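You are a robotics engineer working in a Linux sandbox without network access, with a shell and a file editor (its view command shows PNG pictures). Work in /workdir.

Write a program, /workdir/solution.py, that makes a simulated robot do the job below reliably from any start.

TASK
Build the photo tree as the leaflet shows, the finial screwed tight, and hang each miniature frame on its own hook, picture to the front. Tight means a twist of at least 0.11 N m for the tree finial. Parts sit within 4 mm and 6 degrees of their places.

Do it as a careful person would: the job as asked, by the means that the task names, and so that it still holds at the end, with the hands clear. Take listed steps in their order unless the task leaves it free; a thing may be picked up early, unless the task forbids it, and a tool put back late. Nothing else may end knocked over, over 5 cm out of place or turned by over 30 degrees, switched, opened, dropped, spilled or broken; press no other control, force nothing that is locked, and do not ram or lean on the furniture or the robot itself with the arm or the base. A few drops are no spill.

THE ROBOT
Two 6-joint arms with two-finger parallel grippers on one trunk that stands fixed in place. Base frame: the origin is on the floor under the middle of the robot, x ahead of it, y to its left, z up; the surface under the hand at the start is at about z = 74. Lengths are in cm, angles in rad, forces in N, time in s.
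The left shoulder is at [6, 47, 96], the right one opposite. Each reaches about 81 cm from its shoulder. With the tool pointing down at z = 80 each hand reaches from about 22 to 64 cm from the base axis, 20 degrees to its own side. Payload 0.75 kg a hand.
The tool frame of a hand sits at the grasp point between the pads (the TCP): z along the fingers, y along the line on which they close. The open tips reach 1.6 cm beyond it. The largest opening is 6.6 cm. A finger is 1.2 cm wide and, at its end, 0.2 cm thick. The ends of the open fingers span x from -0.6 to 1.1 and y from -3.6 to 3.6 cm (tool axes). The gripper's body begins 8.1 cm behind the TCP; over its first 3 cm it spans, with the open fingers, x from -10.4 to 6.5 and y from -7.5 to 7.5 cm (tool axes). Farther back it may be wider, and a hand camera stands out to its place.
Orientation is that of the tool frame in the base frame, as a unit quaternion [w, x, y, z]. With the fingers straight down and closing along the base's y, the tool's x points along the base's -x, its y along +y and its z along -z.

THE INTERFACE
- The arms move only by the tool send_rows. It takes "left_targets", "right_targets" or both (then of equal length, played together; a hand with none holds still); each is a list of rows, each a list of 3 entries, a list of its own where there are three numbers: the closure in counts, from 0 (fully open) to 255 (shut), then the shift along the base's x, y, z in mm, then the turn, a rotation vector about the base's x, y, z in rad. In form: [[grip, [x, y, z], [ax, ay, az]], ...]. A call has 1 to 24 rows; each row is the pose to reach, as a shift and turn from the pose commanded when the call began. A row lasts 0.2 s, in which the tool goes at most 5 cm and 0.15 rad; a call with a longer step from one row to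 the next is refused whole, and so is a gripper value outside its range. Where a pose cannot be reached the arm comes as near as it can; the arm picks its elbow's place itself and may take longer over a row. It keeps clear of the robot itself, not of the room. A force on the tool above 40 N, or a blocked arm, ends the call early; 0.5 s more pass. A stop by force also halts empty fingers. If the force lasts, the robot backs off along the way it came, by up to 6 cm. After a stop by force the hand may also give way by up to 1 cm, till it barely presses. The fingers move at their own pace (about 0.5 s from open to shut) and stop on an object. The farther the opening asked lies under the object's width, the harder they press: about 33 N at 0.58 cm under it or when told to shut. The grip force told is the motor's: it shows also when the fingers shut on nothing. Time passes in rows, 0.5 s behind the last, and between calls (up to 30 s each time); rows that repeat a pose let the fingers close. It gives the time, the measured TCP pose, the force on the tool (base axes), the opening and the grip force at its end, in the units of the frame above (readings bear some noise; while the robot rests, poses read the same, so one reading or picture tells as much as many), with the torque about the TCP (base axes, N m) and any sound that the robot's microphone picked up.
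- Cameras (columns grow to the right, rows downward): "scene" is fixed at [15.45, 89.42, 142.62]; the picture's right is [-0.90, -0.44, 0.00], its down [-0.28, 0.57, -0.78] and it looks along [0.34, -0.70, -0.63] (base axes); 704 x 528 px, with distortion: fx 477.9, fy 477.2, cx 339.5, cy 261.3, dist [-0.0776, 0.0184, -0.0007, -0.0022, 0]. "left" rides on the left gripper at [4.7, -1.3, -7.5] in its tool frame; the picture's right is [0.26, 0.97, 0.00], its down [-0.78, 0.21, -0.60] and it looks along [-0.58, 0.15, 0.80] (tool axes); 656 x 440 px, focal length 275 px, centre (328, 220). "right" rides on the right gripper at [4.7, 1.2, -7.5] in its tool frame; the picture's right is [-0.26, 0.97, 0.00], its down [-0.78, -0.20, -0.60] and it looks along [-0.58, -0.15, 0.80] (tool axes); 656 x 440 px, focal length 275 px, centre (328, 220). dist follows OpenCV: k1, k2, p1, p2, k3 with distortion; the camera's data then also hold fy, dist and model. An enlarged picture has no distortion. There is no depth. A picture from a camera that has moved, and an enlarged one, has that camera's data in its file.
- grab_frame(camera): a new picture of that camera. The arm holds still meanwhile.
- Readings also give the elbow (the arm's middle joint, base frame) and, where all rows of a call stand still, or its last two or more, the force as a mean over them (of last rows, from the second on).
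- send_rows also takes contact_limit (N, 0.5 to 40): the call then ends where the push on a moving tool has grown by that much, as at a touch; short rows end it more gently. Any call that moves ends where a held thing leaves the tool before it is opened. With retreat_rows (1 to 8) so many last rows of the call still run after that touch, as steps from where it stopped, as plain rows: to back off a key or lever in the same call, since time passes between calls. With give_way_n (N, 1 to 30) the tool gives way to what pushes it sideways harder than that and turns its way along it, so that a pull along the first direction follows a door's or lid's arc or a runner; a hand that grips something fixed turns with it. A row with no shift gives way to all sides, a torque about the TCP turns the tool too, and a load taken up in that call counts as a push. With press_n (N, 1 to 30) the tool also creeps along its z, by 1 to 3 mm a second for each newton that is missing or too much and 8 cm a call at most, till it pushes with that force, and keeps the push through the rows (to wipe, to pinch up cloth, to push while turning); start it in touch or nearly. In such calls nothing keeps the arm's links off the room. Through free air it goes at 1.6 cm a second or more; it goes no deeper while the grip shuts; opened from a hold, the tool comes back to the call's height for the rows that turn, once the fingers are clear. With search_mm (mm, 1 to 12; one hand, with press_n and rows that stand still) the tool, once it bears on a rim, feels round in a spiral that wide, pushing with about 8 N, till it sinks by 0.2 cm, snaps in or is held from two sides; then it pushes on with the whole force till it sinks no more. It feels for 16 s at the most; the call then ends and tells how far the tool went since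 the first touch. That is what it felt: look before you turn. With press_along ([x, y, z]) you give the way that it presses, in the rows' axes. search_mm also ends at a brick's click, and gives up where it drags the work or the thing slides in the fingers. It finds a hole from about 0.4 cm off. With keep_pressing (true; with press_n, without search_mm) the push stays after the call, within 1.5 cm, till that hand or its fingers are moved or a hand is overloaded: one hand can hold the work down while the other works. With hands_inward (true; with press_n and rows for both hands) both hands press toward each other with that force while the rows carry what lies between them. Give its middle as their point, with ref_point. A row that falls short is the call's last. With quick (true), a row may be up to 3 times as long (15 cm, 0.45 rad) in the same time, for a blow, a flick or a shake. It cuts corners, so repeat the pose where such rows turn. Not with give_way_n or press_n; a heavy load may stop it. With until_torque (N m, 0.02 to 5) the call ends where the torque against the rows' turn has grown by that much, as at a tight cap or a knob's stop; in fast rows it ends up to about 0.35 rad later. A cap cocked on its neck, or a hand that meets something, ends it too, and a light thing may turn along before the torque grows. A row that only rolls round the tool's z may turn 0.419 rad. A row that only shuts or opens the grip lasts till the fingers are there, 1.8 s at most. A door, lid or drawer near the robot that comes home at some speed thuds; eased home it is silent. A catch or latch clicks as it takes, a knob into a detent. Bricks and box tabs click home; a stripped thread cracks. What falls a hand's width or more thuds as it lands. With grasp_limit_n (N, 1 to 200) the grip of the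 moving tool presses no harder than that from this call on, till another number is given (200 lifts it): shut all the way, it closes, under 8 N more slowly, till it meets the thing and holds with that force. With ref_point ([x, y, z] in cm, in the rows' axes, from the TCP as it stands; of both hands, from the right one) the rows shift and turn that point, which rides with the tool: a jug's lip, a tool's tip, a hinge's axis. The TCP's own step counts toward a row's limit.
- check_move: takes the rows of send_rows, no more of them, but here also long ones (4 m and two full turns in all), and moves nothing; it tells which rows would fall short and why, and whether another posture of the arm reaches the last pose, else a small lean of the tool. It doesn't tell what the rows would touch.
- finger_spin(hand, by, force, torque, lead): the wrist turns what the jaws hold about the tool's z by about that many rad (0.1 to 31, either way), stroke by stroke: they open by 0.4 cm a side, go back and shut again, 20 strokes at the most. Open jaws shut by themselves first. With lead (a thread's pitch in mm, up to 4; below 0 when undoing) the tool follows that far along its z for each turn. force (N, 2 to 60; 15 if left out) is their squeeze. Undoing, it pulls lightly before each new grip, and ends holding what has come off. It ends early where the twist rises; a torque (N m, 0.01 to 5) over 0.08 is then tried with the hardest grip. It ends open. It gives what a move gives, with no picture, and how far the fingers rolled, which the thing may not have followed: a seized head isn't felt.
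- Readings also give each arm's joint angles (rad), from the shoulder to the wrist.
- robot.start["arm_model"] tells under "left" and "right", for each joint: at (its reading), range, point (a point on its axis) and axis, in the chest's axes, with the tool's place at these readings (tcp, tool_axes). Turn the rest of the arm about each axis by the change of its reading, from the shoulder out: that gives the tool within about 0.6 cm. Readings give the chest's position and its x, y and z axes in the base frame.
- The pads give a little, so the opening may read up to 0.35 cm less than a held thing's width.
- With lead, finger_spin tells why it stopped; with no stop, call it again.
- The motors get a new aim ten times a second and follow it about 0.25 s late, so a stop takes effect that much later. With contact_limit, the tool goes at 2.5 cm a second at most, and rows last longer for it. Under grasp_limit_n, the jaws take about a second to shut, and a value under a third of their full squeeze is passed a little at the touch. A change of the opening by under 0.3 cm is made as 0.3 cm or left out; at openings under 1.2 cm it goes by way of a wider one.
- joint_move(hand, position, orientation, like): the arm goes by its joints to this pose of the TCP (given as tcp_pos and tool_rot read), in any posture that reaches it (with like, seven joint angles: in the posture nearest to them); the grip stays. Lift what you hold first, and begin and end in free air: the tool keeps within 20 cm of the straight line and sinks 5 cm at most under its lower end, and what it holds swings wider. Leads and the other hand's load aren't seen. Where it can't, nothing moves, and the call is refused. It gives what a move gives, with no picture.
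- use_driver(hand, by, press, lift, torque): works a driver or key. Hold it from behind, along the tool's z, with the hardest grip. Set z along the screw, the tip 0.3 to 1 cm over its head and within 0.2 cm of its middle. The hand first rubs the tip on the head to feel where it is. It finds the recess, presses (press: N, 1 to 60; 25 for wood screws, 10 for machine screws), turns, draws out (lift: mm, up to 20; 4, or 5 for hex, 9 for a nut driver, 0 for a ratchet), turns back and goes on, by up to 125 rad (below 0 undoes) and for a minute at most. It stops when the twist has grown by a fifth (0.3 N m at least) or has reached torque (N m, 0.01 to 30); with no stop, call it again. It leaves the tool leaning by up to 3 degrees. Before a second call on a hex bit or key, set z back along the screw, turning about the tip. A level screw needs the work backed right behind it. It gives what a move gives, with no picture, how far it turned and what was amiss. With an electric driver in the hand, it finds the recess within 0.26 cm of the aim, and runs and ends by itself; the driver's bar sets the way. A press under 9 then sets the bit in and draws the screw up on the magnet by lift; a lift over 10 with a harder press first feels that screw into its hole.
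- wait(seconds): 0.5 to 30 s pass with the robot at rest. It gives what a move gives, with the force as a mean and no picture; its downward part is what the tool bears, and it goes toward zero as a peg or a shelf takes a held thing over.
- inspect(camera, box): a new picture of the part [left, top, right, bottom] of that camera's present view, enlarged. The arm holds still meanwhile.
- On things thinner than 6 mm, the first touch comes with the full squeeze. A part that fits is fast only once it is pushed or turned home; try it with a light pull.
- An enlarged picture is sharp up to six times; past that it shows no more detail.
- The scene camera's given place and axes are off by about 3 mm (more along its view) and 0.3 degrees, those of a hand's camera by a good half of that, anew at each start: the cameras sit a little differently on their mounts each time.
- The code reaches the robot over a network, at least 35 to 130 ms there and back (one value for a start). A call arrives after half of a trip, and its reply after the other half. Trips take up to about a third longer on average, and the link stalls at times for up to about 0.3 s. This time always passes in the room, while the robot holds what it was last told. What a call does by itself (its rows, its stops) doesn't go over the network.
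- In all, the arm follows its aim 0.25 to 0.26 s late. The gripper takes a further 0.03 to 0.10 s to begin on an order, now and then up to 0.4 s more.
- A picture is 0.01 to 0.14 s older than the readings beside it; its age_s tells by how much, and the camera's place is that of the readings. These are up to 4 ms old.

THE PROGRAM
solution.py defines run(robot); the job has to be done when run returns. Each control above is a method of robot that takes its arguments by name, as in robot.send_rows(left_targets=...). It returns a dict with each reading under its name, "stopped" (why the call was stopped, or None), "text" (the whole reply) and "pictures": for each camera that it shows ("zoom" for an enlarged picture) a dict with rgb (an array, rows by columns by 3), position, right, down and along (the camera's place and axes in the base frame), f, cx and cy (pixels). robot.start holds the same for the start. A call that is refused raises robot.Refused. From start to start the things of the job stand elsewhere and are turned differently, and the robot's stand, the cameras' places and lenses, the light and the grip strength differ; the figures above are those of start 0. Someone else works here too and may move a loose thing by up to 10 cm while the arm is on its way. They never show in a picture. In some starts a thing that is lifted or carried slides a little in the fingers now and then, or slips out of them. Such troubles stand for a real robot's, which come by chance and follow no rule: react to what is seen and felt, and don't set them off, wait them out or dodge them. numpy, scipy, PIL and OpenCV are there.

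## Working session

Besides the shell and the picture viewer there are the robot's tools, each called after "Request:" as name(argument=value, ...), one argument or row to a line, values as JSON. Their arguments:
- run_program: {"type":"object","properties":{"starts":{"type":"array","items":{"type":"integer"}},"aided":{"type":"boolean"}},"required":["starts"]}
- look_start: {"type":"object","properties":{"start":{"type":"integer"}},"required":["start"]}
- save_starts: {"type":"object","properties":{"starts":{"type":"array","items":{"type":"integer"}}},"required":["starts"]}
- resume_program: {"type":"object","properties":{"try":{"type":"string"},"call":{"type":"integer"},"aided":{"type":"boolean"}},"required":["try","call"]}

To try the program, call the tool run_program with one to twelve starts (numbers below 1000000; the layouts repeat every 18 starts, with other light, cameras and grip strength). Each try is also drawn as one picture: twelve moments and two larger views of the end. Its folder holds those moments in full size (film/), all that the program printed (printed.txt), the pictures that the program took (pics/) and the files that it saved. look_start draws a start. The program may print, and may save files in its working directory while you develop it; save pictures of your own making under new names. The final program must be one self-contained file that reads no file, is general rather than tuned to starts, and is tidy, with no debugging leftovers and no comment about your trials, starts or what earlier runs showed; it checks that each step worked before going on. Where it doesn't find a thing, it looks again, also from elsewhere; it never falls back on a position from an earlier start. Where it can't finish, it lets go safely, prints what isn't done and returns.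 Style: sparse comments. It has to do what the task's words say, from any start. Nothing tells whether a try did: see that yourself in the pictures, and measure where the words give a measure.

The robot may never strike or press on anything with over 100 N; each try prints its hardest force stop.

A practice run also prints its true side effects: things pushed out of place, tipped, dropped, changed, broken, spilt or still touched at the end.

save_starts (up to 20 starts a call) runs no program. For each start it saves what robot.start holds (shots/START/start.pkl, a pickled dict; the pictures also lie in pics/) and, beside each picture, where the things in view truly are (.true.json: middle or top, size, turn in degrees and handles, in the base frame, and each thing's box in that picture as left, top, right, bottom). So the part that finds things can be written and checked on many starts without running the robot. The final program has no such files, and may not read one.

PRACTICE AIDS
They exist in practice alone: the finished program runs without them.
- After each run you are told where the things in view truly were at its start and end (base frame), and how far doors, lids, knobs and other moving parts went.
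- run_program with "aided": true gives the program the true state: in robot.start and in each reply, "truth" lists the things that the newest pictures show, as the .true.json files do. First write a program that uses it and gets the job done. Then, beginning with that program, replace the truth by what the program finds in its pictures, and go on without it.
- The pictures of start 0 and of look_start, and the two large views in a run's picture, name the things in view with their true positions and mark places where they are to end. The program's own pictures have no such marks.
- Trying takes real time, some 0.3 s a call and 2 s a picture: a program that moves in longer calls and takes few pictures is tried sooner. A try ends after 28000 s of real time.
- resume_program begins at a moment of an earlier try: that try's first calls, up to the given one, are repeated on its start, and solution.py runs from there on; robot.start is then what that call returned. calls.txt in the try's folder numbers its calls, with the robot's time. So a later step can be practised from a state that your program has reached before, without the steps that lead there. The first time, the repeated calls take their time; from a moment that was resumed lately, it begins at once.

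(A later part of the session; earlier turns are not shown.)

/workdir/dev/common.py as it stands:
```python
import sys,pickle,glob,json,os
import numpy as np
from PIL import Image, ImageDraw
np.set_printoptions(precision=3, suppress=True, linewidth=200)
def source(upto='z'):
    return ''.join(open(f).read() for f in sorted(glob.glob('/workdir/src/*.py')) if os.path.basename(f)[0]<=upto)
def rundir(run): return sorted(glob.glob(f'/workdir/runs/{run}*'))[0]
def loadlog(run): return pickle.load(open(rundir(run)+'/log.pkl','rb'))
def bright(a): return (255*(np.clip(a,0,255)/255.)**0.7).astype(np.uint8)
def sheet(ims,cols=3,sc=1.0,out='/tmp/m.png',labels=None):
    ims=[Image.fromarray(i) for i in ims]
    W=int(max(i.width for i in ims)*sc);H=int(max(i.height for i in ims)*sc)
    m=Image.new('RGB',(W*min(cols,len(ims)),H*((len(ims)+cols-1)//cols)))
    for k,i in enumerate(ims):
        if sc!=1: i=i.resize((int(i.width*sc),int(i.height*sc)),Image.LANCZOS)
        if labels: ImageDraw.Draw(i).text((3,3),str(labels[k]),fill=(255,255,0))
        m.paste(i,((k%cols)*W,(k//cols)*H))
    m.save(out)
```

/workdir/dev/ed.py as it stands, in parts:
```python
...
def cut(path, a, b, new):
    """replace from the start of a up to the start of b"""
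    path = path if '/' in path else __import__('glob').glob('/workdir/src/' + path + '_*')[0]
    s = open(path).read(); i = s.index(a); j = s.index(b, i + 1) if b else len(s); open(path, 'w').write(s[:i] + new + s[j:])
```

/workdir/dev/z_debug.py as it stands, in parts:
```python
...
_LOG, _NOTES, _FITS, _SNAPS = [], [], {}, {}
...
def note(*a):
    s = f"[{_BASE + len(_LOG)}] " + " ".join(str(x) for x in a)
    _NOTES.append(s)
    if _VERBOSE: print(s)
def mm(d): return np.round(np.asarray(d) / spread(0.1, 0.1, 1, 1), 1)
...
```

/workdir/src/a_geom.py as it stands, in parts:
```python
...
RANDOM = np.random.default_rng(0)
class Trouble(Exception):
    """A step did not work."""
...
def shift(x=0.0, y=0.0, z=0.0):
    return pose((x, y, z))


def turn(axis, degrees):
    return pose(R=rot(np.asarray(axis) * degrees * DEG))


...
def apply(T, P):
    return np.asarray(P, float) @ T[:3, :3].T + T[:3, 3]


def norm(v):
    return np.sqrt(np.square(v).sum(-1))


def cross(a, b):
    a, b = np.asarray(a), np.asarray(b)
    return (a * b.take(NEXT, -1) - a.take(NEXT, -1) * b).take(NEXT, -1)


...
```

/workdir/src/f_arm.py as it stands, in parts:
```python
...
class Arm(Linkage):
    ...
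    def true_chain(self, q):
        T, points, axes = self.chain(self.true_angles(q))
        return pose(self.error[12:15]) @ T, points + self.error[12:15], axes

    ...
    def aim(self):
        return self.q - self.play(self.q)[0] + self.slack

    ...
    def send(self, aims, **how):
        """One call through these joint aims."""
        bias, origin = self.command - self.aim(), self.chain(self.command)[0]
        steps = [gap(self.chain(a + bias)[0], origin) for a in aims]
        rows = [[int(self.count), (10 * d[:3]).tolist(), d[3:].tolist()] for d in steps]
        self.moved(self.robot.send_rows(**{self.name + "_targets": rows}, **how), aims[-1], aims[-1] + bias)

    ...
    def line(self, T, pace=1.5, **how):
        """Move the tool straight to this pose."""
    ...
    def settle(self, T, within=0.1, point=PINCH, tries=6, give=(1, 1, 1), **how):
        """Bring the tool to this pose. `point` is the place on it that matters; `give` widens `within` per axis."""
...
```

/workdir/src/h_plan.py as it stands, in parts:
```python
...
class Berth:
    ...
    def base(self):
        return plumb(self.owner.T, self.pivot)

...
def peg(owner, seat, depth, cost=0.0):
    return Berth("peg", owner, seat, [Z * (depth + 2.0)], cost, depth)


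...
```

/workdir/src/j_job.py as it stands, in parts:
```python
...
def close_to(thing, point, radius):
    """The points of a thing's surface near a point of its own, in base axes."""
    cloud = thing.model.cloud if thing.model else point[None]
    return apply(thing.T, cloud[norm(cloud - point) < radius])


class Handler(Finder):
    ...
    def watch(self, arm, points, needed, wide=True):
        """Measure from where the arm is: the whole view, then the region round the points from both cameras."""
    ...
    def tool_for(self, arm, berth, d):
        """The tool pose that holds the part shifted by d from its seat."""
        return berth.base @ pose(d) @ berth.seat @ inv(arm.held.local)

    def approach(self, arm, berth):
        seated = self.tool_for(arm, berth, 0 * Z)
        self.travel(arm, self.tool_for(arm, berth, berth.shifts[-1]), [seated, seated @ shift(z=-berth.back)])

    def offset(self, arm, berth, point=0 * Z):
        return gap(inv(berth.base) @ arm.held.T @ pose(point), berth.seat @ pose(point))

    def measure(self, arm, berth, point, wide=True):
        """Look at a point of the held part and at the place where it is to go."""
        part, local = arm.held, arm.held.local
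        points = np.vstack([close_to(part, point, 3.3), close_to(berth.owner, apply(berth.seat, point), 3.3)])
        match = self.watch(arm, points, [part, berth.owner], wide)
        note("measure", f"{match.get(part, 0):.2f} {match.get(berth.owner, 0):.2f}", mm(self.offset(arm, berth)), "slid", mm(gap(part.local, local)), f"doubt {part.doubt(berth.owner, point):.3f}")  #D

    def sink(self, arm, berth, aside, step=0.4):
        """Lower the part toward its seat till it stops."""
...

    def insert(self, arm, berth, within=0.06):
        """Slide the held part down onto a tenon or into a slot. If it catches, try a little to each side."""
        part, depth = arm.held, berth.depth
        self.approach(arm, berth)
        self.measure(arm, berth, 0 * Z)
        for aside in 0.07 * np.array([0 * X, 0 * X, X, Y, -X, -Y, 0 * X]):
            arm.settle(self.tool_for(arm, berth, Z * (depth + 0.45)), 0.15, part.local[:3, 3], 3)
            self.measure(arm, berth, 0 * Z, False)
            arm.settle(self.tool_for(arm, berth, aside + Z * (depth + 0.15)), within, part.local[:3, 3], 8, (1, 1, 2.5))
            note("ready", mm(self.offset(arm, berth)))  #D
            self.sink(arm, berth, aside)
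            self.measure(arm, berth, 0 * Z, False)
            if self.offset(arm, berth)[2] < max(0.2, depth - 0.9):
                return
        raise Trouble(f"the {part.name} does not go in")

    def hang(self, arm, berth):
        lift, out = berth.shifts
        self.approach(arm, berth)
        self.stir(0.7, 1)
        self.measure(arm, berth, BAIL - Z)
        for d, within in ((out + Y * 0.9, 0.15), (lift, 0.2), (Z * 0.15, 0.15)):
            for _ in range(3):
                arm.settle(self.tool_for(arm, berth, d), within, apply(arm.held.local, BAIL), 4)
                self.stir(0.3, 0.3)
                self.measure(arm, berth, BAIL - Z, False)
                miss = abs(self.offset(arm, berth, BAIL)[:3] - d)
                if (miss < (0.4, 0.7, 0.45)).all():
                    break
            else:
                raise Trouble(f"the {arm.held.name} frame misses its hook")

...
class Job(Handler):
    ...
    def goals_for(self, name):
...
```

View /tmp/m.png

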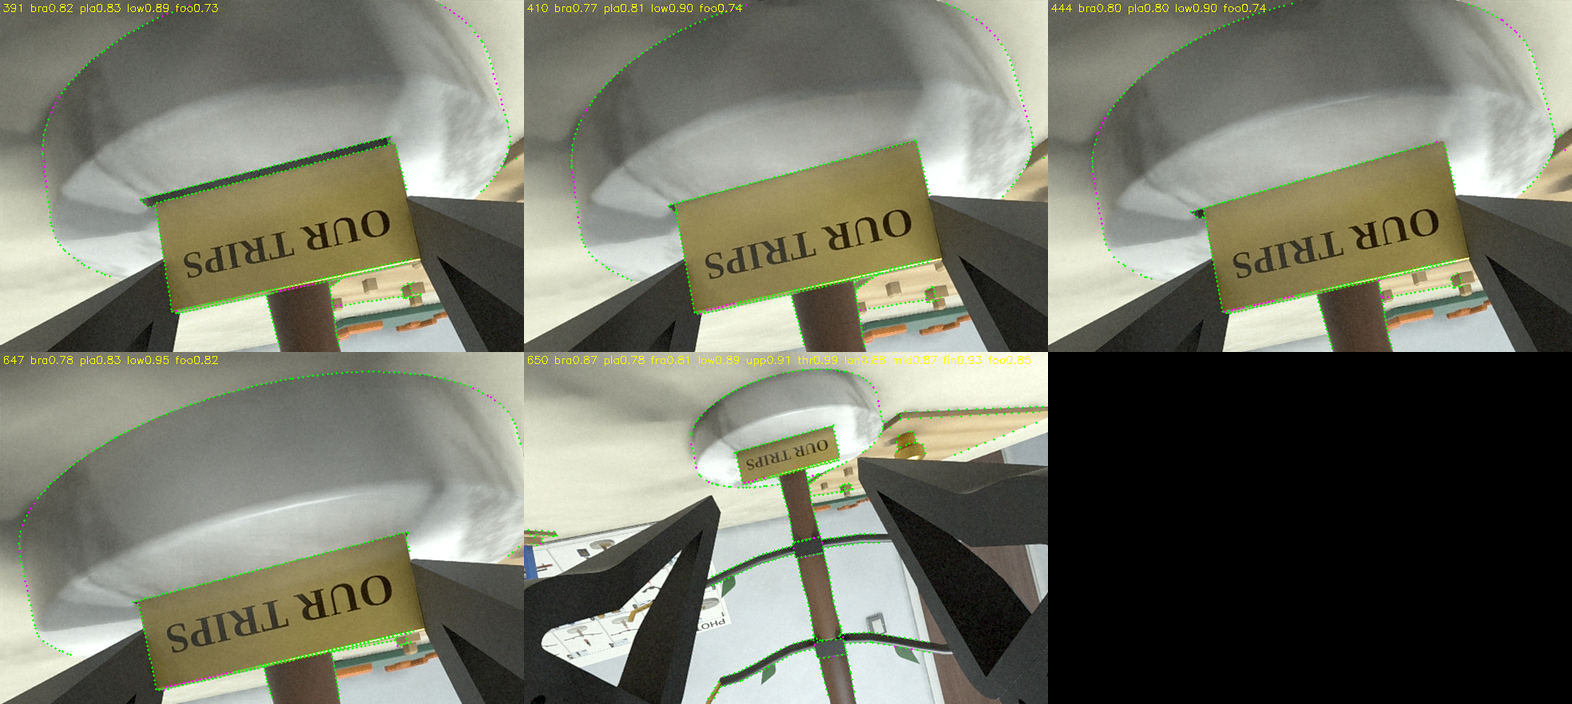

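```bash
cd /workdir; cat dev/make.py dev/z_debug.py dev/ed.py dev/x_drop.py; sed -n 1,100p src/h_plan.py
```

```text
# make.py [layout] [RUN:CALL] [extra.py]
import sys,base64; sys.path.insert(0,'/workdir/dev')
from common import *
def truth(s):
    out={}
    for k in (s,s+18):
        for f in glob.glob(f'/workdir/shots/{k}/pics/*.true.json'):
            for t in json.load(open(f))['things']: out.setdefault(t['name'],{a:t[a] for a in('centre','yaw','tilt')})
    if 'miniature board' not in out:
        spots=dict(zip(("purple", "red", "green", "blue", "yellow", "white"),[(x,y) for y in (1.05,9.57) for x in (-8.33,0,8.33)]))
        n=next(n for n in spots if n+' miniature frame' in out); t=out[n+' miniature frame']; a=np.radians(t['yaw']); x,y=spots[n]
        out['miniature board']=dict(centre=[float(t['centre'][0]-x*np.cos(a)+y*np.sin(a)),float(t['centre'][1]-x*np.sin(a)-y*np.cos(a)),74.8],yaw=t['yaw'],tilt=0)
    return out
def build(extra=''):
    return source()+open('/workdir/dev/z_debug.py').read()+extra
def snapshot(spec):
    run,call=spec.split(':'); return pickle.load(open(rundir(run)+'/fits.pkl','rb'))[2][int(call)]
if __name__=='__main__':
    extra=''
    for f in sys.argv[1:]:
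        if f.isdigit(): L=int(f); extra+=f'\n_LAYOUT={L}\nTRUTH={{{L}:{truth(L)!r}}}\n'
        if ':' in f: extra+=f'\n_BASE={f.split(":")[1]}\n_SNAP={base64.b64encode(snapshot(f))!r}\n'
        if f.endswith('.py'): extra+=open(f).read()
    open('/workdir/solution.py','w').write(build(extra))


import pickle as _pk, traceback as _tb, time as _time, io as _io, zlib as _z, base64 as _b64
_LOG, _NOTES, _FITS, _SNAPS = [], [], {}, {}
_BASE, _SNAP, _VERBOSE, _PICS = 0, None, False, [0]
def note(*a):
    s = f"[{_BASE + len(_LOG)}] " + " ".join(str(x) for x in a)
    _NOTES.append(s)
    if _VERBOSE: print(s)
def mm(d): return np.round(np.asarray(d) / spread(0.1, 0.1, 1, 1), 1)
np.set_printoptions(precision=2, suppress=True, linewidth=200)
def LAYOUT(robot): return robot.start["_layout"] if "_layout" in robot.start else _LAYOUT
def _named():
    out = {}
    for k, v in globals().items():
        if isinstance(v, Model) or (isinstance(v, type) and v.__module__ == Model.__module__): out[k] = v
        if k in ("BRANCHES", "FRAMES"): out.update({k + n: m for n, m in v.items()})
    return out
def _dump(job):
    ids = {id(v): k for k, v in _named().items()}; ids[id(job.robot)] = "robot"
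    class P(_pk.Pickler):
        def persistent_id(s, o): return ids.get(id(o)) or ("none" if isinstance(o, (Model, Picture)) else None)
    for a in job.arms: a.reply = {k: v for k, v in a.reply.items() if k != "pictures"}
    f = _io.BytesIO(); P(f).dump(job); return _z.compress(f.getvalue())
def _load(data, robot):
    names = dict(_named(), robot=robot, none=None)
    class U(_pk.Unpickler):
        def persistent_load(s, k): return names[k]
    return U(_io.BytesIO(_z.decompress(data))).load()
def snap(job, label=""):
    _SNAPS[_BASE + len(_LOG)] = _dump(job); note("SNAP", label)
class _Rec:
    def __init__(s, r): s._r = r; s.start = r.start; s.Refused = r.Refused
    def __getattr__(s, name):
        f = getattr(s._r, name)
        def call(**k):
            if len(_LOG) > 1500 or sum("nowhere" in l for l in _NOTES[-400:]) > 0: raise SystemError("enough")
            out = f(**k)
            d = dict(out)
            if d.get("pictures"):
                _PICS[0] += 1
                for c in d["pictures"].values(): c["call"] = _BASE + len(_LOG) + 1; c["index"] = _PICS[0]
                d["pictures"] = {n: {a: b for a, b in c.items() if a != "rgb"} for n, c in d["pictures"].items()}
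            _LOG.append((name, k, d))
            return out
        return call
_fit = fit
def fit(belief, picture, *a, **k):
    S = _fit(belief, picture, *a, **k)
    _FITS[_BASE + len(_LOG)] = (_PICS[0], picture.eye.name, [(t.name, picture.project(apply(t.T, s.P))[0].astype(np.float32), s.match.astype(np.float16)) for t, s in S.items()])
    return S
def _script(job): job.build()
_run = run
def run(robot):
    t = _time.time()
    try:
        if _SNAP: _script(_load(_b64.b64decode(_SNAP), _Rec(robot)))
        else: _run(_Rec(robot))
    except Exception:
        _e = " < ".join(f"{f.name}:{f.lineno}" for f in _tb.extract_tb(__import__("sys").exc_info()[2])[::-1][:6]) + " " + _tb.format_exc().splitlines()[-1][:200]; note("CRASH", _e); print("CRASH", _e)
    finally:
        _pk.dump((robot.start, _LOG), open("log.pkl", "wb"))
        _pk.dump((_BASE, _FITS, _SNAPS), open("fits.pkl", "wb"))
        open("notes.txt", "w").write("\n".join(_NOTES) + "\n")
        print("calls", len(_LOG), "wall", round(_time.time() - t), "cpu", round(_time.process_time()))
Thing.pivot = Berth.pivot = None
Thing.tumbled = False
Grasp.firm = True
def sub(path, a, b, n=1):
    path = path if '/' in path else __import__('glob').glob('/workdir/src/' + path + '_*')[0]
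    s = open(path).read(); assert a in s, (path, a[:80]); open(path, 'w').write(s.replace(a, b, n))
def cut(path, a, b, new):
    """replace from the start of a up to the start of b"""
    path = path if '/' in path else __import__('glob').glob('/workdir/src/' + path + '_*')[0]
    s = open(path).read(); i = s.index(a); j = s.index(b, i + 1) if b else len(s); open(path, 'w').write(s[:i] + new + s[j:])

# lets parts fall on purpose, to exercise the recovery
_send0 = Arm.send
_R = np.random.default_rng()
_DROPS = {}
_CHANCE = {"trunk": 0.15, "branch": 0.15, "plate": 0.4, "finial": 0.3, "frame": 0.3}
_go0 = Site.go
def _go(self, arm, *a, **k):
    arm.moving = True
    try: return _go0(self, arm, *a, **k)
    finally: arm.moving = False
Site.go = _go
def _send(self, aims, **how):
    p = self.held
    if p and getattr(self, "moving", 0) and len(aims) > 6 and p.name not in _DROPS:
        _DROPS[p.name] = _R.random() < _CHANCE[p.kind]
        if _DROPS[p.name]:
            k = _R.integers(2, len(aims) - 2)
            _send0(self, aims[:k])
            self.count = round(np.interp(min(self.opening + 2, OPEN), *COUNTS))
            _send0(self, aims[k:k + 2]); self.dropped = True
            note("TESTDROP", p.name, np.round(p.T[:3, 3], 1)); print("TESTDROP", p.name, np.round(p.T[:3, 3]))
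            raise Stopped("test drop")
    _send0(self, aims, **how)
Arm.send = _send
# ---------------------------------------------------------------- grasps and where parts may rest

BACK_OFF = 4.5


class Grasp:
    """A tool pose in a part's axes. A positive pitch puts the hand's camera on the lower side."""

    def __init__(self, point, closing, down, pitch, width, cost, spare=1.6, pinch=PINCH, firm=True):
        self.T = pointing(point, down, closing) @ turn(Y, -pitch) @ pose(-pinch)
        self.width, self.cost, self.wide, self.firm = width, cost, min(width + spare, OPEN), firm


class Berth:
    """A seat, in its owner's axes, with the shifts that lead a part from there into free air."""

    def __init__(self, kind, owner, seat, way, cost=0.0, depth=0.0, pivot=None):
        self.kind, self.owner, self.seat, self.shifts, self.cost, self.depth = kind, owner, seat, way, cost, depth
        self.pivot, self.back = pivot, 2.6 if kind == "stud" else BACK_OFF

    @property
    def base(self):
        return plumb(self.owner.T, self.pivot)

    @property
    def T(self):
        return self.base @ self.seat

    @property
    def way(self):
        return [self.base @ pose(d) @ self.seat for d in self.shifts]


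def peg(owner, seat, depth, cost=0.0):
    return Berth("peg", owner, seat, [Z * (depth + 2.0)], cost, depth)


def stud(trunk):
    """The finial slides half way down its stud before the thread takes."""
    return Berth("stud", trunk, shift(z=TRUNK_TOP + HUB_TOP + 0.5), [Z * 2.0], depth=0.5)


def hook(branch, side):
    x, z = KNOTS[branch.name][-1]
    prong, way = np.array([side * x, -1.3, z]), [Z * 1.05, np.array([0, -3.4, 1.05])]
    return Berth("hook", branch, pose(prong - Z * 7.415), way, pivot=prong)


def around(axis, start, step=15):
    return [rot(axis * a * DEG) @ start for a in range(0, 360, step)]


def makeshifts(points, closings, width, cost=3, **kw):
    """Grasps from all sides. They serve to move a part that lies badly to where it can be taken properly."""
    return [Grasp(point, way * c, down, 0, width, cost, 1.3, firm=False, **kw) for point, c in itertools.product(points, closings)
            for way in (-1, 1) for down in around(c, pointing(point, c)[:3, 0], 12)]


def trunk_grasps(part):
    height = 7.15 if part.model is THREADED_TRUNK else 7.7
    out = [Grasp(Z * height, c, -Z, p, 0.9, abs(p - 25) / 25) for c in around(Z, X, 90) for p in range(-45, 61, 10)]
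    if tilt_of(part.T) > 30:
        across = unit(cross(part.T[2, :3], Z))
        out += makeshifts([Z * 5.2, Z * 3.5, Z * 1.2], [rot(Z * a * DEG) @ across for a in (-20, 0, 20)], 2.05)
    return out


def branch_grasps(part):
    out = [Grasp(Z * 0.78, c, -Z, p, 2.19, abs(p - 5) / 25) for c in (Y, -Y) for p in range(-50, 51, 10)]
    out += [Grasp(Z * 0.78, rot(Z * a * DEG) @ c, -Z, p, 2.4, 4, 1.9, firm=False)
            for c in (Y, -Y) for a in (-20, 20) for p in range(-50, 51, 10)]
    out += makeshifts([(0, -0.6, 0.6), (0, 0.6, 0.6)], [Z], HUB_TOP)
    (x0, z0), (x1, z1), (x, z) = KNOTS[part.name]
    for side in (-1, 1):
        if part.name == "short":
            # Its leaf lies on the rod, so the fingers must close nearly across the leaf.
            along = unit(np.array([side * (x1 - x0), 0, z1 - z0]))
            out += makeshifts([(side * (x0 + x1) / 2, 0, (z0 + z1) / 2)], [rot(along * a * DEG) @ Y for a in (-16, 0, 16)], 0.69)
            out += makeshifts([(side * x, -1.25, z)], [rot(Y * a * DEG) @ X for a in (-30, -15, 0, 15, 30)], 0.38)
        else:
            along = unit(np.array([side * (x0 - 0.9), 0, z0 - 0.6]))
            out += makeshifts([(side * (x0 / 2 + 0.65), 0, z0 / 2 + 0.3)], around(along, Y, 20)[:9], 0.69)
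    return out


def finial_grasps(part):
    start = unit(cross(part.T[2, :3], Z)) if tilt_of(part.T) > 20 else X
    return makeshifts([Z * 1.5], [Z], 3.0) + [Grasp(Z * 2.0, c, -Z, p, 2.56, min(abs(p) / 15, 2), pinch=Z * 0.7)
                                              for c in around(Z, start, 30) for p in range(-180, 180, 6)]


def edge_grasps(height, width, cost):
    return [Grasp(Z * height, -way * X, -Z, way * p, width, cost + min(abs(p - 40) / 40, 2) + (way < 0) * 0.5)
            for way in (1, -1) for p in range(-180, 180, 6)]


def frame_grasps(part):
    out = edge_grasps(4.6, 5.2, 0) + edge_grasps(3.6, 5.2, 0.5)
    if part.tumbled:
        out += makeshifts([Z * 1.2], [X], 5.2) + makeshifts(grid((-1.9, 1.9), [0], [2.9]), [Z], 5.8)
```

```bash
cd /workdir; cat > dev/x_plate.py <<'E'

def _urge(arm, d, point):
    _, points, axes = arm.frames or arm.true_chain(arm.q)
    J = np.vstack([cross(axes, apply(arm.T, point) - points).T, 5 * axes.T]) * (1, 0, 0, 1, 1, 1)
    w = np.array([1, 1, 0.3, 1, 1, 1])
    arm.send([arm.aim() + np.linalg.lstsq(J * w[:, None], np.r_[d, 0, 0, 0] * w, rcond=None)[0]] * 2)
def _script(job):
    arm = next(a for a in job.arms if a.held); part = arm.held; berth = job.goals_for("plate")[0]; depth = berth.depth
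    job.approach(arm, berth); job.measure(arm, berth, 0 * Z); res = {"A": [], "B": []}
    for trial in range(16):
        v = "AB"[trial % 2]
        arm.line(job.tool_for(arm, berth, Z * (depth + 1.5) + RANDOM.normal(size=3) * (0.2, 0.2, 0)))
        arm.settle(job.tool_for(arm, berth, Z * (depth + 0.45)), 0.15, part.local[:3, 3], 3)
        job.measure(arm, berth, 0 * Z, False)
        arm.settle(job.tool_for(arm, berth, Z * (depth + 0.15)), 0.06, part.local[:3, 3], 8, (1, 1, 2.5))
        note("ready", v, mm(job.offset(arm, berth))); n0 = len(_LOG); ok = False
        for k in range(8):
            miss = job.offset(arm, berth)[:3]
            if v == "A":
                arm.settle(job.tool_for(arm, berth, Z * (min(miss[2], depth) - 0.2)), 0.05, part.local[:3, 3], 1, (1, 1, 2), touching=True)
            elif k == 0 or (miss[2] > depth + 0.03 or norm(miss[:2]) < 0.06):
                arm.line(job.tool_for(arm, berth, Z * (miss[2] - 0.3)), 0.4, touching=True)
            else:
                _urge(arm, -berth.base[:3, :2] @ miss[:2], part.local[:3, 3])
            job.watch(arm, np.vstack([close_to(part, 0 * Z, 3.3)]), [part, berth.owner], False)
            note("   ", mm(job.offset(arm, berth)), arm.reply[arm.name + "_wrist_force"])
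            if job.offset(arm, berth)[2] < depth - 0.25:
                ok = True; break
        res[v].append(k + 1 if ok else -1)
        o = job.offset(arm, berth)[:3]
        arm.line(job.tool_for(arm, berth, o * (1, 1, 0) + Z * (depth + 0.8)), 0.8)
    print(res)
E
python3 dev/make.py 035_start6:379 dev/x_plate.py; grep -h "SNAP plate in hand" runs/033_start9/notes.txt runs/035_start*/notes.txt
```

```text
[315] SNAP plate in hand
[372] SNAP plate in hand
[362] SNAP plate in hand
[483] SNAP plate in hand
[337] SNAP plate in hand
[375] SNAP plate in hand
[392] SNAP plate in hand
[379] SNAP plate in hand
[337] SNAP plate in hand
```

Request:
resume_program(
  try="035_start6",
  call=379,
)

```text
start 6: the program ran to its end; ended at 985 s after 355 calls; force stops 0; side effects: pt plate is still touched; picture: runs/036_start6/film.png
truly, at the start (base frame, cm): plain trunk piece middle [62.6, 17.3, 79.1], turned -94.0 degrees; long branch middle [53.5, 36.6, 77.5], turned -4.0 degrees; plain trunk piece middle [55.6, 17.8, 79.1], turned -94.0 degrees; middle branch middle [57.0, 30.3, 77.5], turned -4.0 degrees; threaded trunk piece middle [48.6, 18.3, 78.8], turned -94.0 degrees; short branch middle [68.7, 11.5, 75.7], turned 97.0 degrees; title plate middle [42.7, -35.6, 76.0], turned -87.0 degrees; red miniature frame middle [51.2, -35.2, 78.6], turned -87.0 degrees; blue miniature frame middle [59.3, -26.6, 78.6], turned -87.0 degrees; green miniature frame middle [51.5, -43.5, 78.6], turned -87.0 degrees; yellow miniature frame middle [59.6, -34.9, 78.6], turned -87.0 degrees; white miniature frame middle [60.0, -43.1, 78.6], turned -87.0 degrees; purple miniature frame middle [50.8, -27.0, 78.6], turned -87.0 degrees; tree finial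 middle [39.8, 19.7, 76.1], turned 14.0 degrees; miniature board middle [50.2, -35.3, 74.8], turned -87.0 degrees; tree foot middle [55.0, -3.0, 75.8], turned -90.0 degrees
truly, at the end (base frame, cm): plain trunk piece middle [38.4, 6.6, 88.0], turned -68.0 degrees; long branch middle [37.6, 6.2, 84.0], turned -68.0 degrees; plain trunk piece middle [38.4, 6.6, 80.5], turned -68.0 degrees; middle branch middle [37.7, 6.2, 91.5], turned -67.0 degrees; threaded trunk piece middle [38.5, 6.6, 95.2], turned -68.0 degrees; short branch middle [37.6, 6.2, 99.0], turned -68.0 degrees; title plate middle [34.5, 5.0, 77.2], turned -68.0 degrees; red miniature frame middle [51.1, -35.2, 78.6], turned -88.0 degrees; blue miniature frame middle [59.3, -26.5, 78.6], turned -88.0 degrees; green miniature frame middle [51.5, -43.5, 78.6], turned -88.0 degrees; yellow miniature frame middle [59.6, -34.8, 78.6], turned -88.0 degrees; white miniature frame middle [60.0, -43.1, 78.6], turned -88.0 degrees; purple miniature frame middle [50.8, -26.9, 78.6], turned -88.0 degrees; tree finial middle [39.7, 19.9, 76.1], turned 15.0 degrees; tree foot middle [38.4, 6.6, 75.8], turned -68.0 degrees; branch board middle [52.6, 27.9, 75.4], turned -94.0 degrees
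{'A': [-1, -1, 2, 7, 7, 2, 1, -1], 'B': [6, 8, 6, -1, -1, 6, -1, 8]}
calls 355 wall 632 cpu 35
```

```bash
cd /workdir; cut -c1-100 runs/036_start6/notes.txt | grep -v measure | head -110
```

```text
[387] ready A [-0.2  0.2  9.1  0.2 -0.1  0.2]
[389]     [-0.8 -0.5  7.9 -2.4  0.6  0.6] [-1.2, -0.2, 6.3]
[391]     [-1.6 -0.   7.3 -0.2  1.2  0. ] [0.7, 2.2, 5.5]
[393]     [-1.7 -0.1  7.4  0.3  1.   0.2] [-1.0, -0.8, 8.0]
[395]     [-1.5  0.1  7.9  0.6  0.   0.7] [-2.6, -9.7, 7.7]
[397]     [-1.4  0.2  8.1  0.2 -0.3  1. ] [-3.9, -5.3, 9.7]
[399]     [-1.5  0.5  7.5  4.1  1.2 -0.8] [-2.3, -6.0, 11.1]
[401]     [-1.  -0.1  7.2 -7.8  0.5  0. ] [-0.2, -0.4, -4.5]
[403]     [-2.5  0.1  7.1  0.4  0.6  0.2] [-0.2, 1.9, 5.7]
[412] ready B [-0.2 -0.2  9.9 -0.4 -0.2  0.3]
[414]     [ 0.9 -0.2  7.8 -0.1 -0.1 -0.2] [0.3, 3.0, 3.2]
[416]     [ 1.  -0.8  7.1 -4.  -0.2 -0.2] [-1.0, -3.9, 5.6]
[418]     [ 0.8 -0.8  7.  -4.2 -0.5  0.2] [-1.9, -4.4, 5.5]
[420]     [-0.7 -0.2  6.6 -3.9  0.1  0.5] [0.9, 3.9, 4.1]
[422]     [-0.6 -0.7  5.7 -4.1  0.1  0.7] [1.0, 4.6, 2.2]
[424]     [-0.4 -0.6  5.2 -4.4  0.2  0.7] [-0.4, 2.6, 2.7]
[436] ready A [-1.1  0.   9.5 -0.1 -0.1 -0. ]
[438]     [-1.1 -0.   7.4 -3.3 -0.2 -0.4] [-4.2, -13.1, 6.8]
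[440]     [-2.6  2.   9.   3.3  0.1 -0.2] [1.5, 3.4, 3.3]
[442]     [-1.4 -0.6  7.2 -3.5  0.2 -0.1] [-0.4, 0.7, -5.9]
[444]     [-1.6  0.1  7.4  0.4 -0.1  0.2] [0.9, 2.6, 3.6]
[446]     [-1.5  0.2  7.3 -0.   0.1  0.1] [-1.2, 4.1, 5.7]
[448]     [-1.5  0.4  7.3  0.1 -0.1  0.2] [-0.6, 2.6, 7.0]
[450]     [-1.5  0.4  7.3  0.4  0.   0.2] [-0.2, 5.8, 6.3]
[452]     [-1.4  0.3  7.4  0.9  0.   0.4] [-1.2, 4.5, 8.1]
[462] ready B [-0.1  0.3 10.6 -0.1  0.  -0.1]
[464]     [-2.1 -1.3  7.7 -2.2  0.9 -0.8] [0.0, 0.1, 4.7]
[466]     [-1.9 -2.3  7.4 -4.1  0.3 -0.3] [-1.0, -2.1, 5.3]
[468]     [-1.9 -2.1  7.4 -4.3  0.2 -0.2] [-1.7, 4.2, 5.6]
[470]     [-1.6 -1.2  7.2 -4.2  0.1  0.1] [-5.0, -0.4, 6.7]
[472]     [ 0.7  0.3  5.9 -4.7  0.4 -0.2] [-1.9, 3.5, 2.6]
[474]     [ 0.7  0.3  5.6 -4.8  0.5 -0.1] [-1.1, 4.1, 2.9]
[476]     [  0.7  -0.6   5.7 -10.4   0.3  -0.2] [-1.6, 1.8, 3.8]
[478]     [  0.7  -1.1   5.4 -10.7   0.4  -0.3] [-4.0, -7.4, 4.3]
[488] ready A [-0.4 -0.2 10.8 -0.1  0.2 -0.1]
[490]     [ 0.7 -0.4  5.6  1.6  0.2 -0.1] [-3.7, -10.7, 5.8]
[492]     [ 0.7  0.   3.3 -0.4 -0.2  0. ] [-4.5, -11.9, 5.1]
[499] ready B [-0.  -0.6  9.5 -0.1 -0.2 -0.3]
[501]     [-0.6  1.6  9.  -0.1  0.5 -0. ] [0.3, 2.3, 2.9]
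[503]     [-0.1  0.8  7.3 -2.8  0.2 -0. ] [1.5, -0.4, 5.5]
[505]     [-0.1  0.9  7.2 -3.4  0.2 -0.1] [1.2, -1.5, 5.7]
[507]     [ 0.5 -0.5  6.5 -3.5 -0.3 -0.2] [0.4, -1.9, 4.1]
[509]     [ 0.9 -0.5  6.  -3.5 -0.5 -0. ] [0.8, -6.8, 4.4]
[511]     [-0.2 -1.   5.4 -3.2 -0.3  0.4] [1.9, 4.7, 3.0]
[524] ready A [ 1.2 -0.9  8.8 -0.3 -0.1 -0.5]
[526]     [-1.2  0.9  8.   0.   0.3 -0.2] [-0.5, -2.4, 5.1]
[528]     [-1.2  0.1  7.2 -3.1  0.3 -0.3] [0.2, -2.3, 4.7]
[530]     [-0.7  0.4  7.5  0.3  0.1  0.5] [1.3, 2.7, 5.0]
[532]     [-0.9  0.9  7.2  0.3  0.4  0.3] [-3.6, -5.4, 8.2]
[534]     [-0.9  0.9  7.2  0.1  0.4  0.3] [0.2, -0.9, 8.5]
[536]     [-0.2 -0.   7.1  0.2  0.2 -0.1] [-0.6, -5.0, 8.4]
[538]     [ 0.9 -1.7  1.6 -6.3 -0.9  0.2] [-2.3, -7.8, 6.6]
[548] ready B [-0.   0.5 10.7 -0.  -0.   0. ]
[550]     [-2.1 -0.9  9.5 -0.1  0.5  0.8] [-2.9, -12.5, 6.8]
[552]     [-1.3 -0.4  7.7  0.1  0.   0.3] [-2.7, -13.1, 5.9]
[554]     [-1.5 -0.1  7.6  0.2  0.   0.3] [-1.8, -7.5, 4.3]
[556]     [ 0.  -0.2  7.9  0.  -0.1 -0.1] [-2.2, -8.4, 4.4]
[558]     [-1.8  1.   7.5  0.6  0.1  0.2] [-5.3, -11.8, 6.7]
[560]     [-1.7  1.1  7.5  0.9  0.2 -0.1] [-3.1, -10.6, 8.0]
[562]     [-1.2  0.9  7.5  0.8  0.2 -0.4] [-1.0, -6.1, 5.2]
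[564]     [ 0.3 -0.2  7.2  0.6 -0.2 -0.8] [-2.0, -7.3, 5.4]
[576] ready A [ 0.7 -0.3  8.6 -0.  -0.3 -0.3]
[578]     [-1.4 -0.6  7.9  0.5  0.6  0.4] [-1.2, 0.6, 4.1]
[580]     [-0.7 -0.8  8.1  0.3  0.2  0.5] [-1.8, -6.1, 6.0]
[582]     [ 0.  -0.5  7.1 -0.   0.1 -0.1] [-4.7, -12.0, 6.7]
[584]     [-0.6  5.   8.1  0.5 -0.8  0.7] [-4.8, -12.2, 8.4]
[586]     [ 0.8 -0.5  7.1  0.4  0.4 -0.2] [6.7, 18.9, -11.0]
[588]     [ 0.7 -0.6  7.  -0.   0.1 -0.4] [-3.9, -11.5, 6.8]
[590]     [-0.6 -0.4  4.7  0.1 -0.   0.3] [-4.6, -7.2, 6.1]
[601] ready B [ 0.8  0.6  9.7  0.2  0.  -0.1]
[603]     [-1.1 -0.7  7.8  2.8  0.2 -0.6] [-4.8, -12.6, 6.2]
[605]     [-1.8 -0.5  7.9  2.8  0.2 -0.8] [-2.9, -7.6, 4.5]
[607]     [-1.8 -0.8  7.7  2.1  0.1 -0.6] [-3.7, -6.0, 5.2]
[609]     [-1.4 -0.9  7.7  1.9 -0.1 -0.8] [-3.6, -10.2, 4.4]
[611]     [-1.4 -0.4  7.8 -4.  -0.2 -1. ] [-2.6, -3.2, 4.0]
[613]     [ 1.3  1.6  7.5  1.7 -0.2 -1.2] [-1.0, -4.6, 5.0]
[615]     [ 1.4  1.6  7.5  1.9 -0.2 -1.2] [-0.2, -0.7, 3.6]
[617]     [ 1.7  1.3  7.5  1.9 -0.2 -1.3] [-0.9, -6.5, 5.0]
[628] ready A [ 0.3 -0.2  9.  -0.   0.1  0.2]
[630]     [-0.3  0.1  9.   1.   0.4  0.3] [-2.4, -12.7, 5.9]
[632]     [-0.3  0.5  5.1 -1.1  0.2 -0. ] [-2.2, -9.6, 5.0]
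[639] ready B [-0.5 -0.   9.7 -0.2 -0.3  0. ]
[641]     [ 0.4 -0.5  7.2 -0.1  0.2 -0.1] [0.8, 2.5, 4.4]
[643]     [ 0.8 -0.2  6.6  1.1  0.1 -0.1] [-2.7, -3.9, 5.3]
[645]     [-0.   0.8  7.   1.6  0.3  0.2] [-0.9, 2.7, 4.0]
[647]     [-0.1  0.4  6.2  0.3  0.2  0.2] [0.3, 2.5, 3.7]
[649]     [ 0.8 -0.3  5.8  1.2 -0.3 -0.1] [0.3, -9.3, 5.7]
[651]     [-0.7  1.5  5.4  6.4  0.2 -0.1] [1.0, 2.4, 5.0]
[658] ready A [-0.1 -0.6  9.3  0.1 -0.2  0.2]
[660]     [ 0.2 -0.5  5.4 -2.6  0.1  0.2] [-2.4, 2.1, 5.1]
[666] ready B [ 0.   0.4  8.7 -0.   0.2  0. ]
[668]     [-0.6  1.3  8.5 -1.2  0.  -0.4] [-3.1, -13.5, 6.6]
[670]     [-1.5  2.2  8.5  0.4  0.   0.1] [2.2, 2.6, 6.4]
[672]     [-1.5  2.   8.3  0.6 -0.3  0.4] [1.7, 5.4, 6.2]
[674]     [-1.5  2.   8.3  0.6 -0.3  0.5] [2.8, 12.4, 8.1]
[676]     [ 0.1  0.6  8.1  0.4 -0.4 -0.2] [2.9, 1.6, 6.9]
[678]     [ 0.2  0.5  8.2  0.5 -0.4 -0.2] [2.2, 7.8, 6.9]
[680]     [-0.3  1.2  8.2  0.7 -0.5  0.1] [-1.5, -2.3, 11.0]
[682]     [-0.2  1.3  8.2  0.8 -0.5  0.2] [-1.4, 6.6, 8.9]
[689] ready A [-0.1  0.1  9.2 -0.1 -0.1  0. ]
[691]     [-1.7  0.5  8.9 -1.3  0.1  0.1] [-4.3, -12.8, 5.5]
[693]     [-2.9  2.4 10.   0.3  0.6 -0.2] [1.2, 2.2, 4.6]
[695]     [-1.   0.6  8.2  0.5 -0.4  0.4] [1.9, 3.3, 5.2]
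[697]     [-0.9  0.6  8.2  0.6 -0.4  0.3] [0.5, -0.3, 8.2]
[699]     [-0.9  0.8  8.1  0.4 -0.4  0.3] [-1.9, 1.0, 9.1]
[701]     [-0.7  0.7  8.2  0.2 -0.3  0.3] [0.1, 8.9, 7.9]
[703]     [-0.9  1.2  8.3  0.4  0.   0.1] [-1.3, -0.3, 9.6]
[705]     [-0.8  0.9  8.1  0.3 -0.4  0.8] [2.8, 11.0, 9.5]
[717] ready B [ 0.6 -0.1  9.5 -0.2 -0.1 -0.1]
[719]     [-1.1  1.2  8.4 -1.  -0.1  0.3] [-3.5, -10.8, 7.2]
```

```bash
cd /workdir; cat > /tmp/e.py <<'E'
import sys; sys.path.insert(0,'/workdir/dev')
from ed import *
cut('j','    def insert(self','    def hang(self','''    def insert(self, arm, berth):
        """Slide the held part down onto a tenon or into a slot. If it catches, try a little to each side."""
        origin, entry = arm.held.local[:3, 3], berth
        if arm.held.kind in ("plate", "frame"):
            # A flat part goes in by one corner, and the end of the slot then lines it up.
            entry = peg(berth.owner, shift(z=berth.depth - 0.24) @ berth.seat @ shift(x=-0.25) @ turn(Y, 6), 0.55)
        self.approach(arm, berth)
        self.measure(arm, berth, 0 * Z)
        for aside in 0.07 * np.array([0 * X, 0 * X, -Y, Y, X, -X, 0 * X]):
            arm.settle(self.tool_for(arm, entry, Z * (entry.depth + 0.45)), 0.15, origin, 3)
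            self.measure(arm, berth, 0 * Z, False)
            arm.settle(self.tool_for(arm, entry, aside + Z * (entry.depth + 0.15)), 0.06, origin, 8, (1, 1, 2.5))
            note("ready", mm(self.offset(arm, entry)))  #D
            self.sink(arm, entry, aside)
            if entry is not berth and self.offset(arm, entry)[2] < 0.3:
                arm.line(self.tool_for(arm, entry, 0.45 * berth.seat[:3, 0]), 0.4, touching=True)
                note("  along", mm(self.offset(arm, berth)), arm.reply[arm.name + "_wrist_force"])  #D
                self.sink(arm, berth, 0.1 * berth.seat[:3, 0])
            self.measure(arm, berth, 0 * Z, False)
            if self.offset(arm, berth)[2] < max(0.2, berth.depth - 0.9):
                return
        raise Trouble(f"the {arm.held.name} does not go in")

''')
E
python3 /tmp/e.py
cat > dev/x_plate.py <<'E'

def _script(job):
    arm = next(a for a in job.arms if a.held); part = arm.held; berth = job.goals_for("plate")[0]; res = []
    for trial in range(8):
        n0, k = len(_LOG), len(_NOTES)
        try: job.insert(arm, berth); ok = 1
        except Trouble: ok = -1
        res.append(ok * sum("ready" in l for l in _NOTES[k:]))
        o = job.offset(arm, berth)[:3]
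        arm.line(job.tool_for(arm, berth, o * (1, 1, 0) + Z * 2.8), 0.8)
        arm.line(job.tool_for(arm, berth, Z * 3.5 + RANDOM.normal(size=3) * (0.5, 0.5, 0)))
    print(res)
E
python3 dev/make.py 035_start6:379 dev/x_plate.py
```

```text
(no output)
```

Request:
resume_program(
  try="035_start6",
  call=379,
)

```text
start 6: the program ran to its end; ended at 978 s after 267 calls; force stops 0; side effects: pt plate is still touched; picture: runs/037_start6/film.png
truly, at the start (base frame, cm): plain trunk piece middle [62.6, 17.3, 79.1], turned -94.0 degrees; long branch middle [53.5, 36.6, 77.5], turned -4.0 degrees; plain trunk piece middle [55.6, 17.8, 79.1], turned -94.0 degrees; middle branch middle [57.0, 30.3, 77.5], turned -4.0 degrees; threaded trunk piece middle [48.6, 18.3, 78.8], turned -94.0 degrees; short branch middle [68.7, 11.5, 75.7], turned 97.0 degrees; title plate middle [42.7, -35.6, 76.0], turned -87.0 degrees; red miniature frame middle [51.2, -35.2, 78.6], turned -87.0 degrees; blue miniature frame middle [59.3, -26.6, 78.6], turned -87.0 degrees; green miniature frame middle [51.5, -43.5, 78.6], turned -87.0 degrees; yellow miniature frame middle [59.6, -34.9, 78.6], turned -87.0 degrees; white miniature frame middle [60.0, -43.1, 78.6], turned -87.0 degrees; purple miniature frame middle [50.8, -27.0, 78.6], turned -87.0 degrees; tree finial middle [39.8, 19.7, 76.1], turned 14.0 degrees; miniature board middle [50.2, -35.3, 74.8], turned -87.0 degrees; tree foot middle [55.0, -3.0, 75.8], turned -90.0 degrees
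truly, at the end (base frame, cm): plain trunk piece middle [38.7, 7.1, 88.0], turned -68.0 degrees; long branch middle [37.8, 6.8, 84.0], turned -68.0 degrees; plain trunk piece middle [38.6, 7.1, 80.5], turned -68.0 degrees; middle branch middle [37.9, 6.8, 91.5], turned -67.0 degrees; threaded trunk piece middle [38.7, 7.1, 95.2], turned -68.0 degrees; short branch middle [37.9, 6.8, 99.0], turned -68.0 degrees; title plate middle [34.3, 5.4, 80.1], turned -68.0 degrees; red miniature frame middle [51.1, -35.2, 78.6], turned -88.0 degrees; blue miniature frame middle [59.3, -26.5, 78.6], turned -88.0 degrees; green miniature frame middle [51.5, -43.5, 78.6], turned -88.0 degrees; yellow miniature frame middle [59.6, -34.8, 78.6], turned -88.0 degrees; white miniature frame middle [60.0, -43.1, 78.6], turned -88.0 degrees; purple miniature frame middle [50.8, -26.9, 78.6], turned -88.0 degrees; tree finial middle [39.7, 19.9, 76.1], turned 15.0 degrees; tree foot middle [38.6, 7.1, 75.8], turned -68.0 degrees; branch board middle [52.6, 27.9, 75.4], turned -94.0 degrees
[-7, 1, 1, 2, 1, 1, 1, 3]
calls 267 wall 632 cpu 19
```

```bash
cd /workdir; cut -c1-100 runs/037_start6/notes.txt | head -70
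```

```text
[383] measure 0.82 0.70 [-4.3 -1.2 29.   0.8  0.4 -0.4] slid [-0.3 -0.2  1.   0.3 -0.6  0.1] doubt 0
[386] measure 0.82 0.79 [-1.7 -0.1 16.  -0.5  5.6  0.1] slid [ 0.  -0.1  0.   0.2  0.4  0. ] doubt 0
[390] ready [-0.1 -0.2  6.7  0.2  0.  -0.1]
[391]   down [-0.1  2.8  6.   0.7  0.4 -0.1] [-4.3, -9.2, 6.9]
[392]   down [-0.3  2.5  5.7  0.5 -0.1  0.4] [-3.9, -9.9, 8.2]
[393] measure 0.81 0.74 [-3.2  2.4 11.4  0.4  5.9  0.2] slid [ 0.  -0.   0.1  0.2  0.1  0.1] doubt 0
[397] measure 0.82 0.77 [-1.9  0.8 16.3 -0.   5.9 -0.3] slid [-0.  -0.  -0.   0.1  0.1 -0. ] doubt 0
[403] ready [-0.8  0.4  7.4 -0.1  0.  -0.2]
[404]   down [ 1.8 -0.1  3.5 -0.  -0.4 -0. ] [-1.0, 0.8, 2.5]
[405]   down [ 0.8  0.3  1.8  0.1  0.2 -0.1] [-3.1, -9.2, 7.5]
[406]   down [ 0.   0.8  0.9  0.1  0.7 -0.6] [-5.6, -13.7, 12.0]
[407]   along [-0.9 -0.3  6.3  0.1  6.3  0.3] [4.4, 13.1, -8.5]
[408]   down [ 0.9 -0.   5.8  0.2  0.4  0.2] [-1.7, -12.1, 6.0]
[409]   down [ 0.4  0.5  6.2  0.3 -0.2 -0.2] [-6.9, -17.9, 11.7]
[410] measure 0.79 0.58 [-1.5  0.3  7.4 -0.6  0.3 -0.3] slid [ 0.2 -0.  -0.3 -0.   0.8 -0. ] doubt 0
[414] measure 0.84 0.66 [-2.4  1.  16.7  1.1  6.4 -0.3] slid [-0.2 -0.1  0.3  0.1 -0.8  0. ] doubt 0
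[418] ready [-0.6 -0.1  6.7 -0.3 -0.1 -0.2]
[419]   down [-1.5  1.   5.8  0.4  0.   0.1] [1.2, 1.6, 4.0]
[420]   down [-1.9  1.3  5.5  0.8 -0.   0.6] [-0.5, 3.7, 7.1]
[421] measure 0.82 0.60 [-5.   1.3 11.5  0.6  6.   0.5] slid [ 0.  -0.   0.1  0.1  0.2  0. ] doubt 0
[425] measure 0.82 0.66 [-1.7 -0.6 15.2 -0.   6.3  0.1] slid [-0.  -0.   0.1  0.  -0.2 -0. ] doubt 0
[432] ready [ 0.   1.1  7.7 -0.2 -0.  -0.2]
[433]   down [ 0.2  1.   5.5  0.2 -0.1  0. ] [-0.6, -0.5, 5.0]
[434]   down [-0.6  2.1  5.5  0.6  0.1  0. ] [-3.0, -9.4, 8.1]
[435]   down [-1.1  2.9  5.5  0.6  0.   0.3] [-2.7, -3.4, 9.8]
[436] measure 0.83 0.59 [-4.6  2.6 11.6  0.5  6.2  0.2] slid [ 0.  -0.   0.   0.1  0.1  0. ] doubt 0
[439] measure 0.83 0.67 [-1.3  0.  16.9  0.   6.  -0.3] slid [-0.  -0.   0.   0.  -0.2 -0. ] doubt 0
[442] ready [ 0.4 -0.4  6.3 -0.2 -0.   0.3]
[443]   down [-0.6  2.   5.7  0.7  0.3  0.3] [-1.2, -2.8, 6.6]
[444]   down [-0.5  2.   5.6  0.7  0.1  0.4] [0.3, -4.9, 7.8]
[445] measure 0.82 0.63 [-3.5  2.  11.6  0.3  6.1  0.3] slid [0.1 0.  0.  0.1 0.3 0.1] doubt 0.058
[449] measure 0.83 0.62 [-1.6 -0.5 15.3  0.5  6.2 -0.1] slid [-0.1 -0.   0.1  0.  -0.5 -0.1] doubt 0
[452] ready [-0.8 -0.1  7.  -0.  -0.1 -0.5]
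[453]   down [-0.6  1.4  6.2  0.4 -0.1  0.1] [-1.7, 1.5, 7.1]
[454]   down [-0.9  1.8  6.2  0.5  0.2 -0.1] [-2.8, -5.6, 10.5]
[455] measure 0.82 0.54 [-3.9  2.2 11.8  0.4  6.2  0. ] slid [ 0.1 -0.1  0.1  0.   0.1  0. ] doubt 0
[458] measure 0.81 0.62 [-1.6 -0.1 15.3  0.1  5.7  0.1] slid [-0.  -0.   0.  -0.  -0.2 -0. ] doubt 0
[466] ready [-2.7  1.2 10.4  0.3  0.4  0.1]
[467]   down [ 1.9  0.5  6.6 -0.  -0.1  0.1] [0.9, 2.7, 3.1]
[468]   down [ 1.   1.4  5.4  0.  -0.3  0.1] [-4.4, -13.6, 9.5]
[469]   down [-0.2  2.8  5.4  0.8 -0.   0.2] [0.7, 0.3, 8.2]
[470]   down [-0.4  2.   4.9  0.8 -0.9  1.1] [-0.3, -7.3, 12.1]
[471] measure 0.83 0.58 [-3.9  2.4 11.3  0.4  5.2  1.1] slid [ 0.  -0.1  0.1  0.1  0.3  0. ] doubt 0
[476] measure 0.83 0.61 [ 1.4 -0.1 30.5  1.  -0.4  0.3] slid [-0.2  0.2 -0.2 -0.2 -0.6 -0.1] doubt 0
[478] measure 0.81 0.67 [-3.5  0.5 15.5 -0.4  6.3  0.1] slid [ 0.1 -0.2  0.1  0.   0.3 -0. ] doubt 0
[480] ready [ 0.3 -0.4  6.9  0.1 -0.1  0.1]
[481]   down [ 0.5 -0.4  2.9 -0.1 -0.  -0. ] [-3.8, -10.8, 6.8]
[482]   down [-0.2 -0.1  0.6 -0.   0.4 -0.4] [-4.9, -9.6, 8.2]
[483]   down [-0.5  0.2  0.1  0.   0.5 -0.5] [-8.7, -14.3, 11.4]
[484]   along [-1.3 -0.2  5.9  0.4  6.2  0.6] [3.9, 15.5, -8.7]
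[485]   down [ 2.9 -0.5  5.5 -0.1 -0.4  0.2] [-2.7, -13.4, 5.0]
[486]   down [ 2.  -0.   0.  -0.  -0.1 -0.2] [-6.1, -16.2, 8.0]
[487]   down [ 1.6  0.4 -0.7  0.  -0.1 -0.2] [-9.9, -21.3, 14.8]
[488] measure 0.80 0.54 [ 0.1  0.2  0.5 -1.7  0.3 -0.4] slid [ 0.3 -0.1 -0.5  0.   1.6  0. ] doubt 0
[493] measure 0.84 0.39 [-1.5  0.1 30.6  1.3 -0.2  0.3] slid [-0.2  0.1  0.1 -0.1 -0.9 -0. ] doubt 0
[495] measure 0.83 0.48 [-2.6  0.4 16.2 -0.5  6.3 -0.3] slid [ 0.1 -0.2  0.1  0.   0.2 -0.1] doubt 0
[501] ready [-0.3  0.3  6.5 -0.  -0.2  0.2]
[502]   down [0.1 0.5 5.2 0.1 0.5 0.1] [-0.6, 1.8, 3.9]
[503]   down [ 1.2  0.2  0.3 -0.1  0.1  0.2] [-3.7, -11.4, 6.1]
[504]   down [-1.8  0.4 -1.5  0.3  0.4 -0.3] [-10.0, -19.1, 10.9]
[505]   down [-1.7  0.5 -1.6  0.2  0.5 -0.2] [-5.7, -4.7, 10.0]
[506]   along [-0.3 -0.3  4.4  0.1  6.   0.9] [3.6, 13.8, -10.1]
[507]   down [ 1.9  0.1  3.4 -0.2  0.2  0.2] [-3.6, -13.7, 5.4]
[508]   down [ 1.2  0.4  1.2  0.3 -0.4 -0.2] [-6.3, -20.9, 8.1]
[509]   down [ 0.8  0.8 -0.8  0.4 -0.1 -0.2] [-6.6, -8.1, 11.0]
[510]   down [ 0.8  1.  -1.   0.5 -0.1  0.1] [-4.2, -2.5, 12.7]
[511] measure 0.81 0.65 [ 0.1  0.4  0.2 -1.3 -0.1  0.1] slid [ 0.4 -0.1 -0.7  0.1  1.8 -0. ] doubt 0
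[516] measure 0.84 0.42 [-1.   1.6 31.3  1.4 -0.1  0.1] slid [-0.3  0.   0.2  0.  -1.1 -0.1] doubt 0
[519] measure 0.83 0.53 [-3.4 -0.8 15.2 -0.4  6.4 -0.2] slid [ 0.1 -0.1  0.1  0.1  0.1 -0. ] doubt 0
[522] ready [-0.6 -0.4  6.3  0.1 -0.1 -0.1]
```

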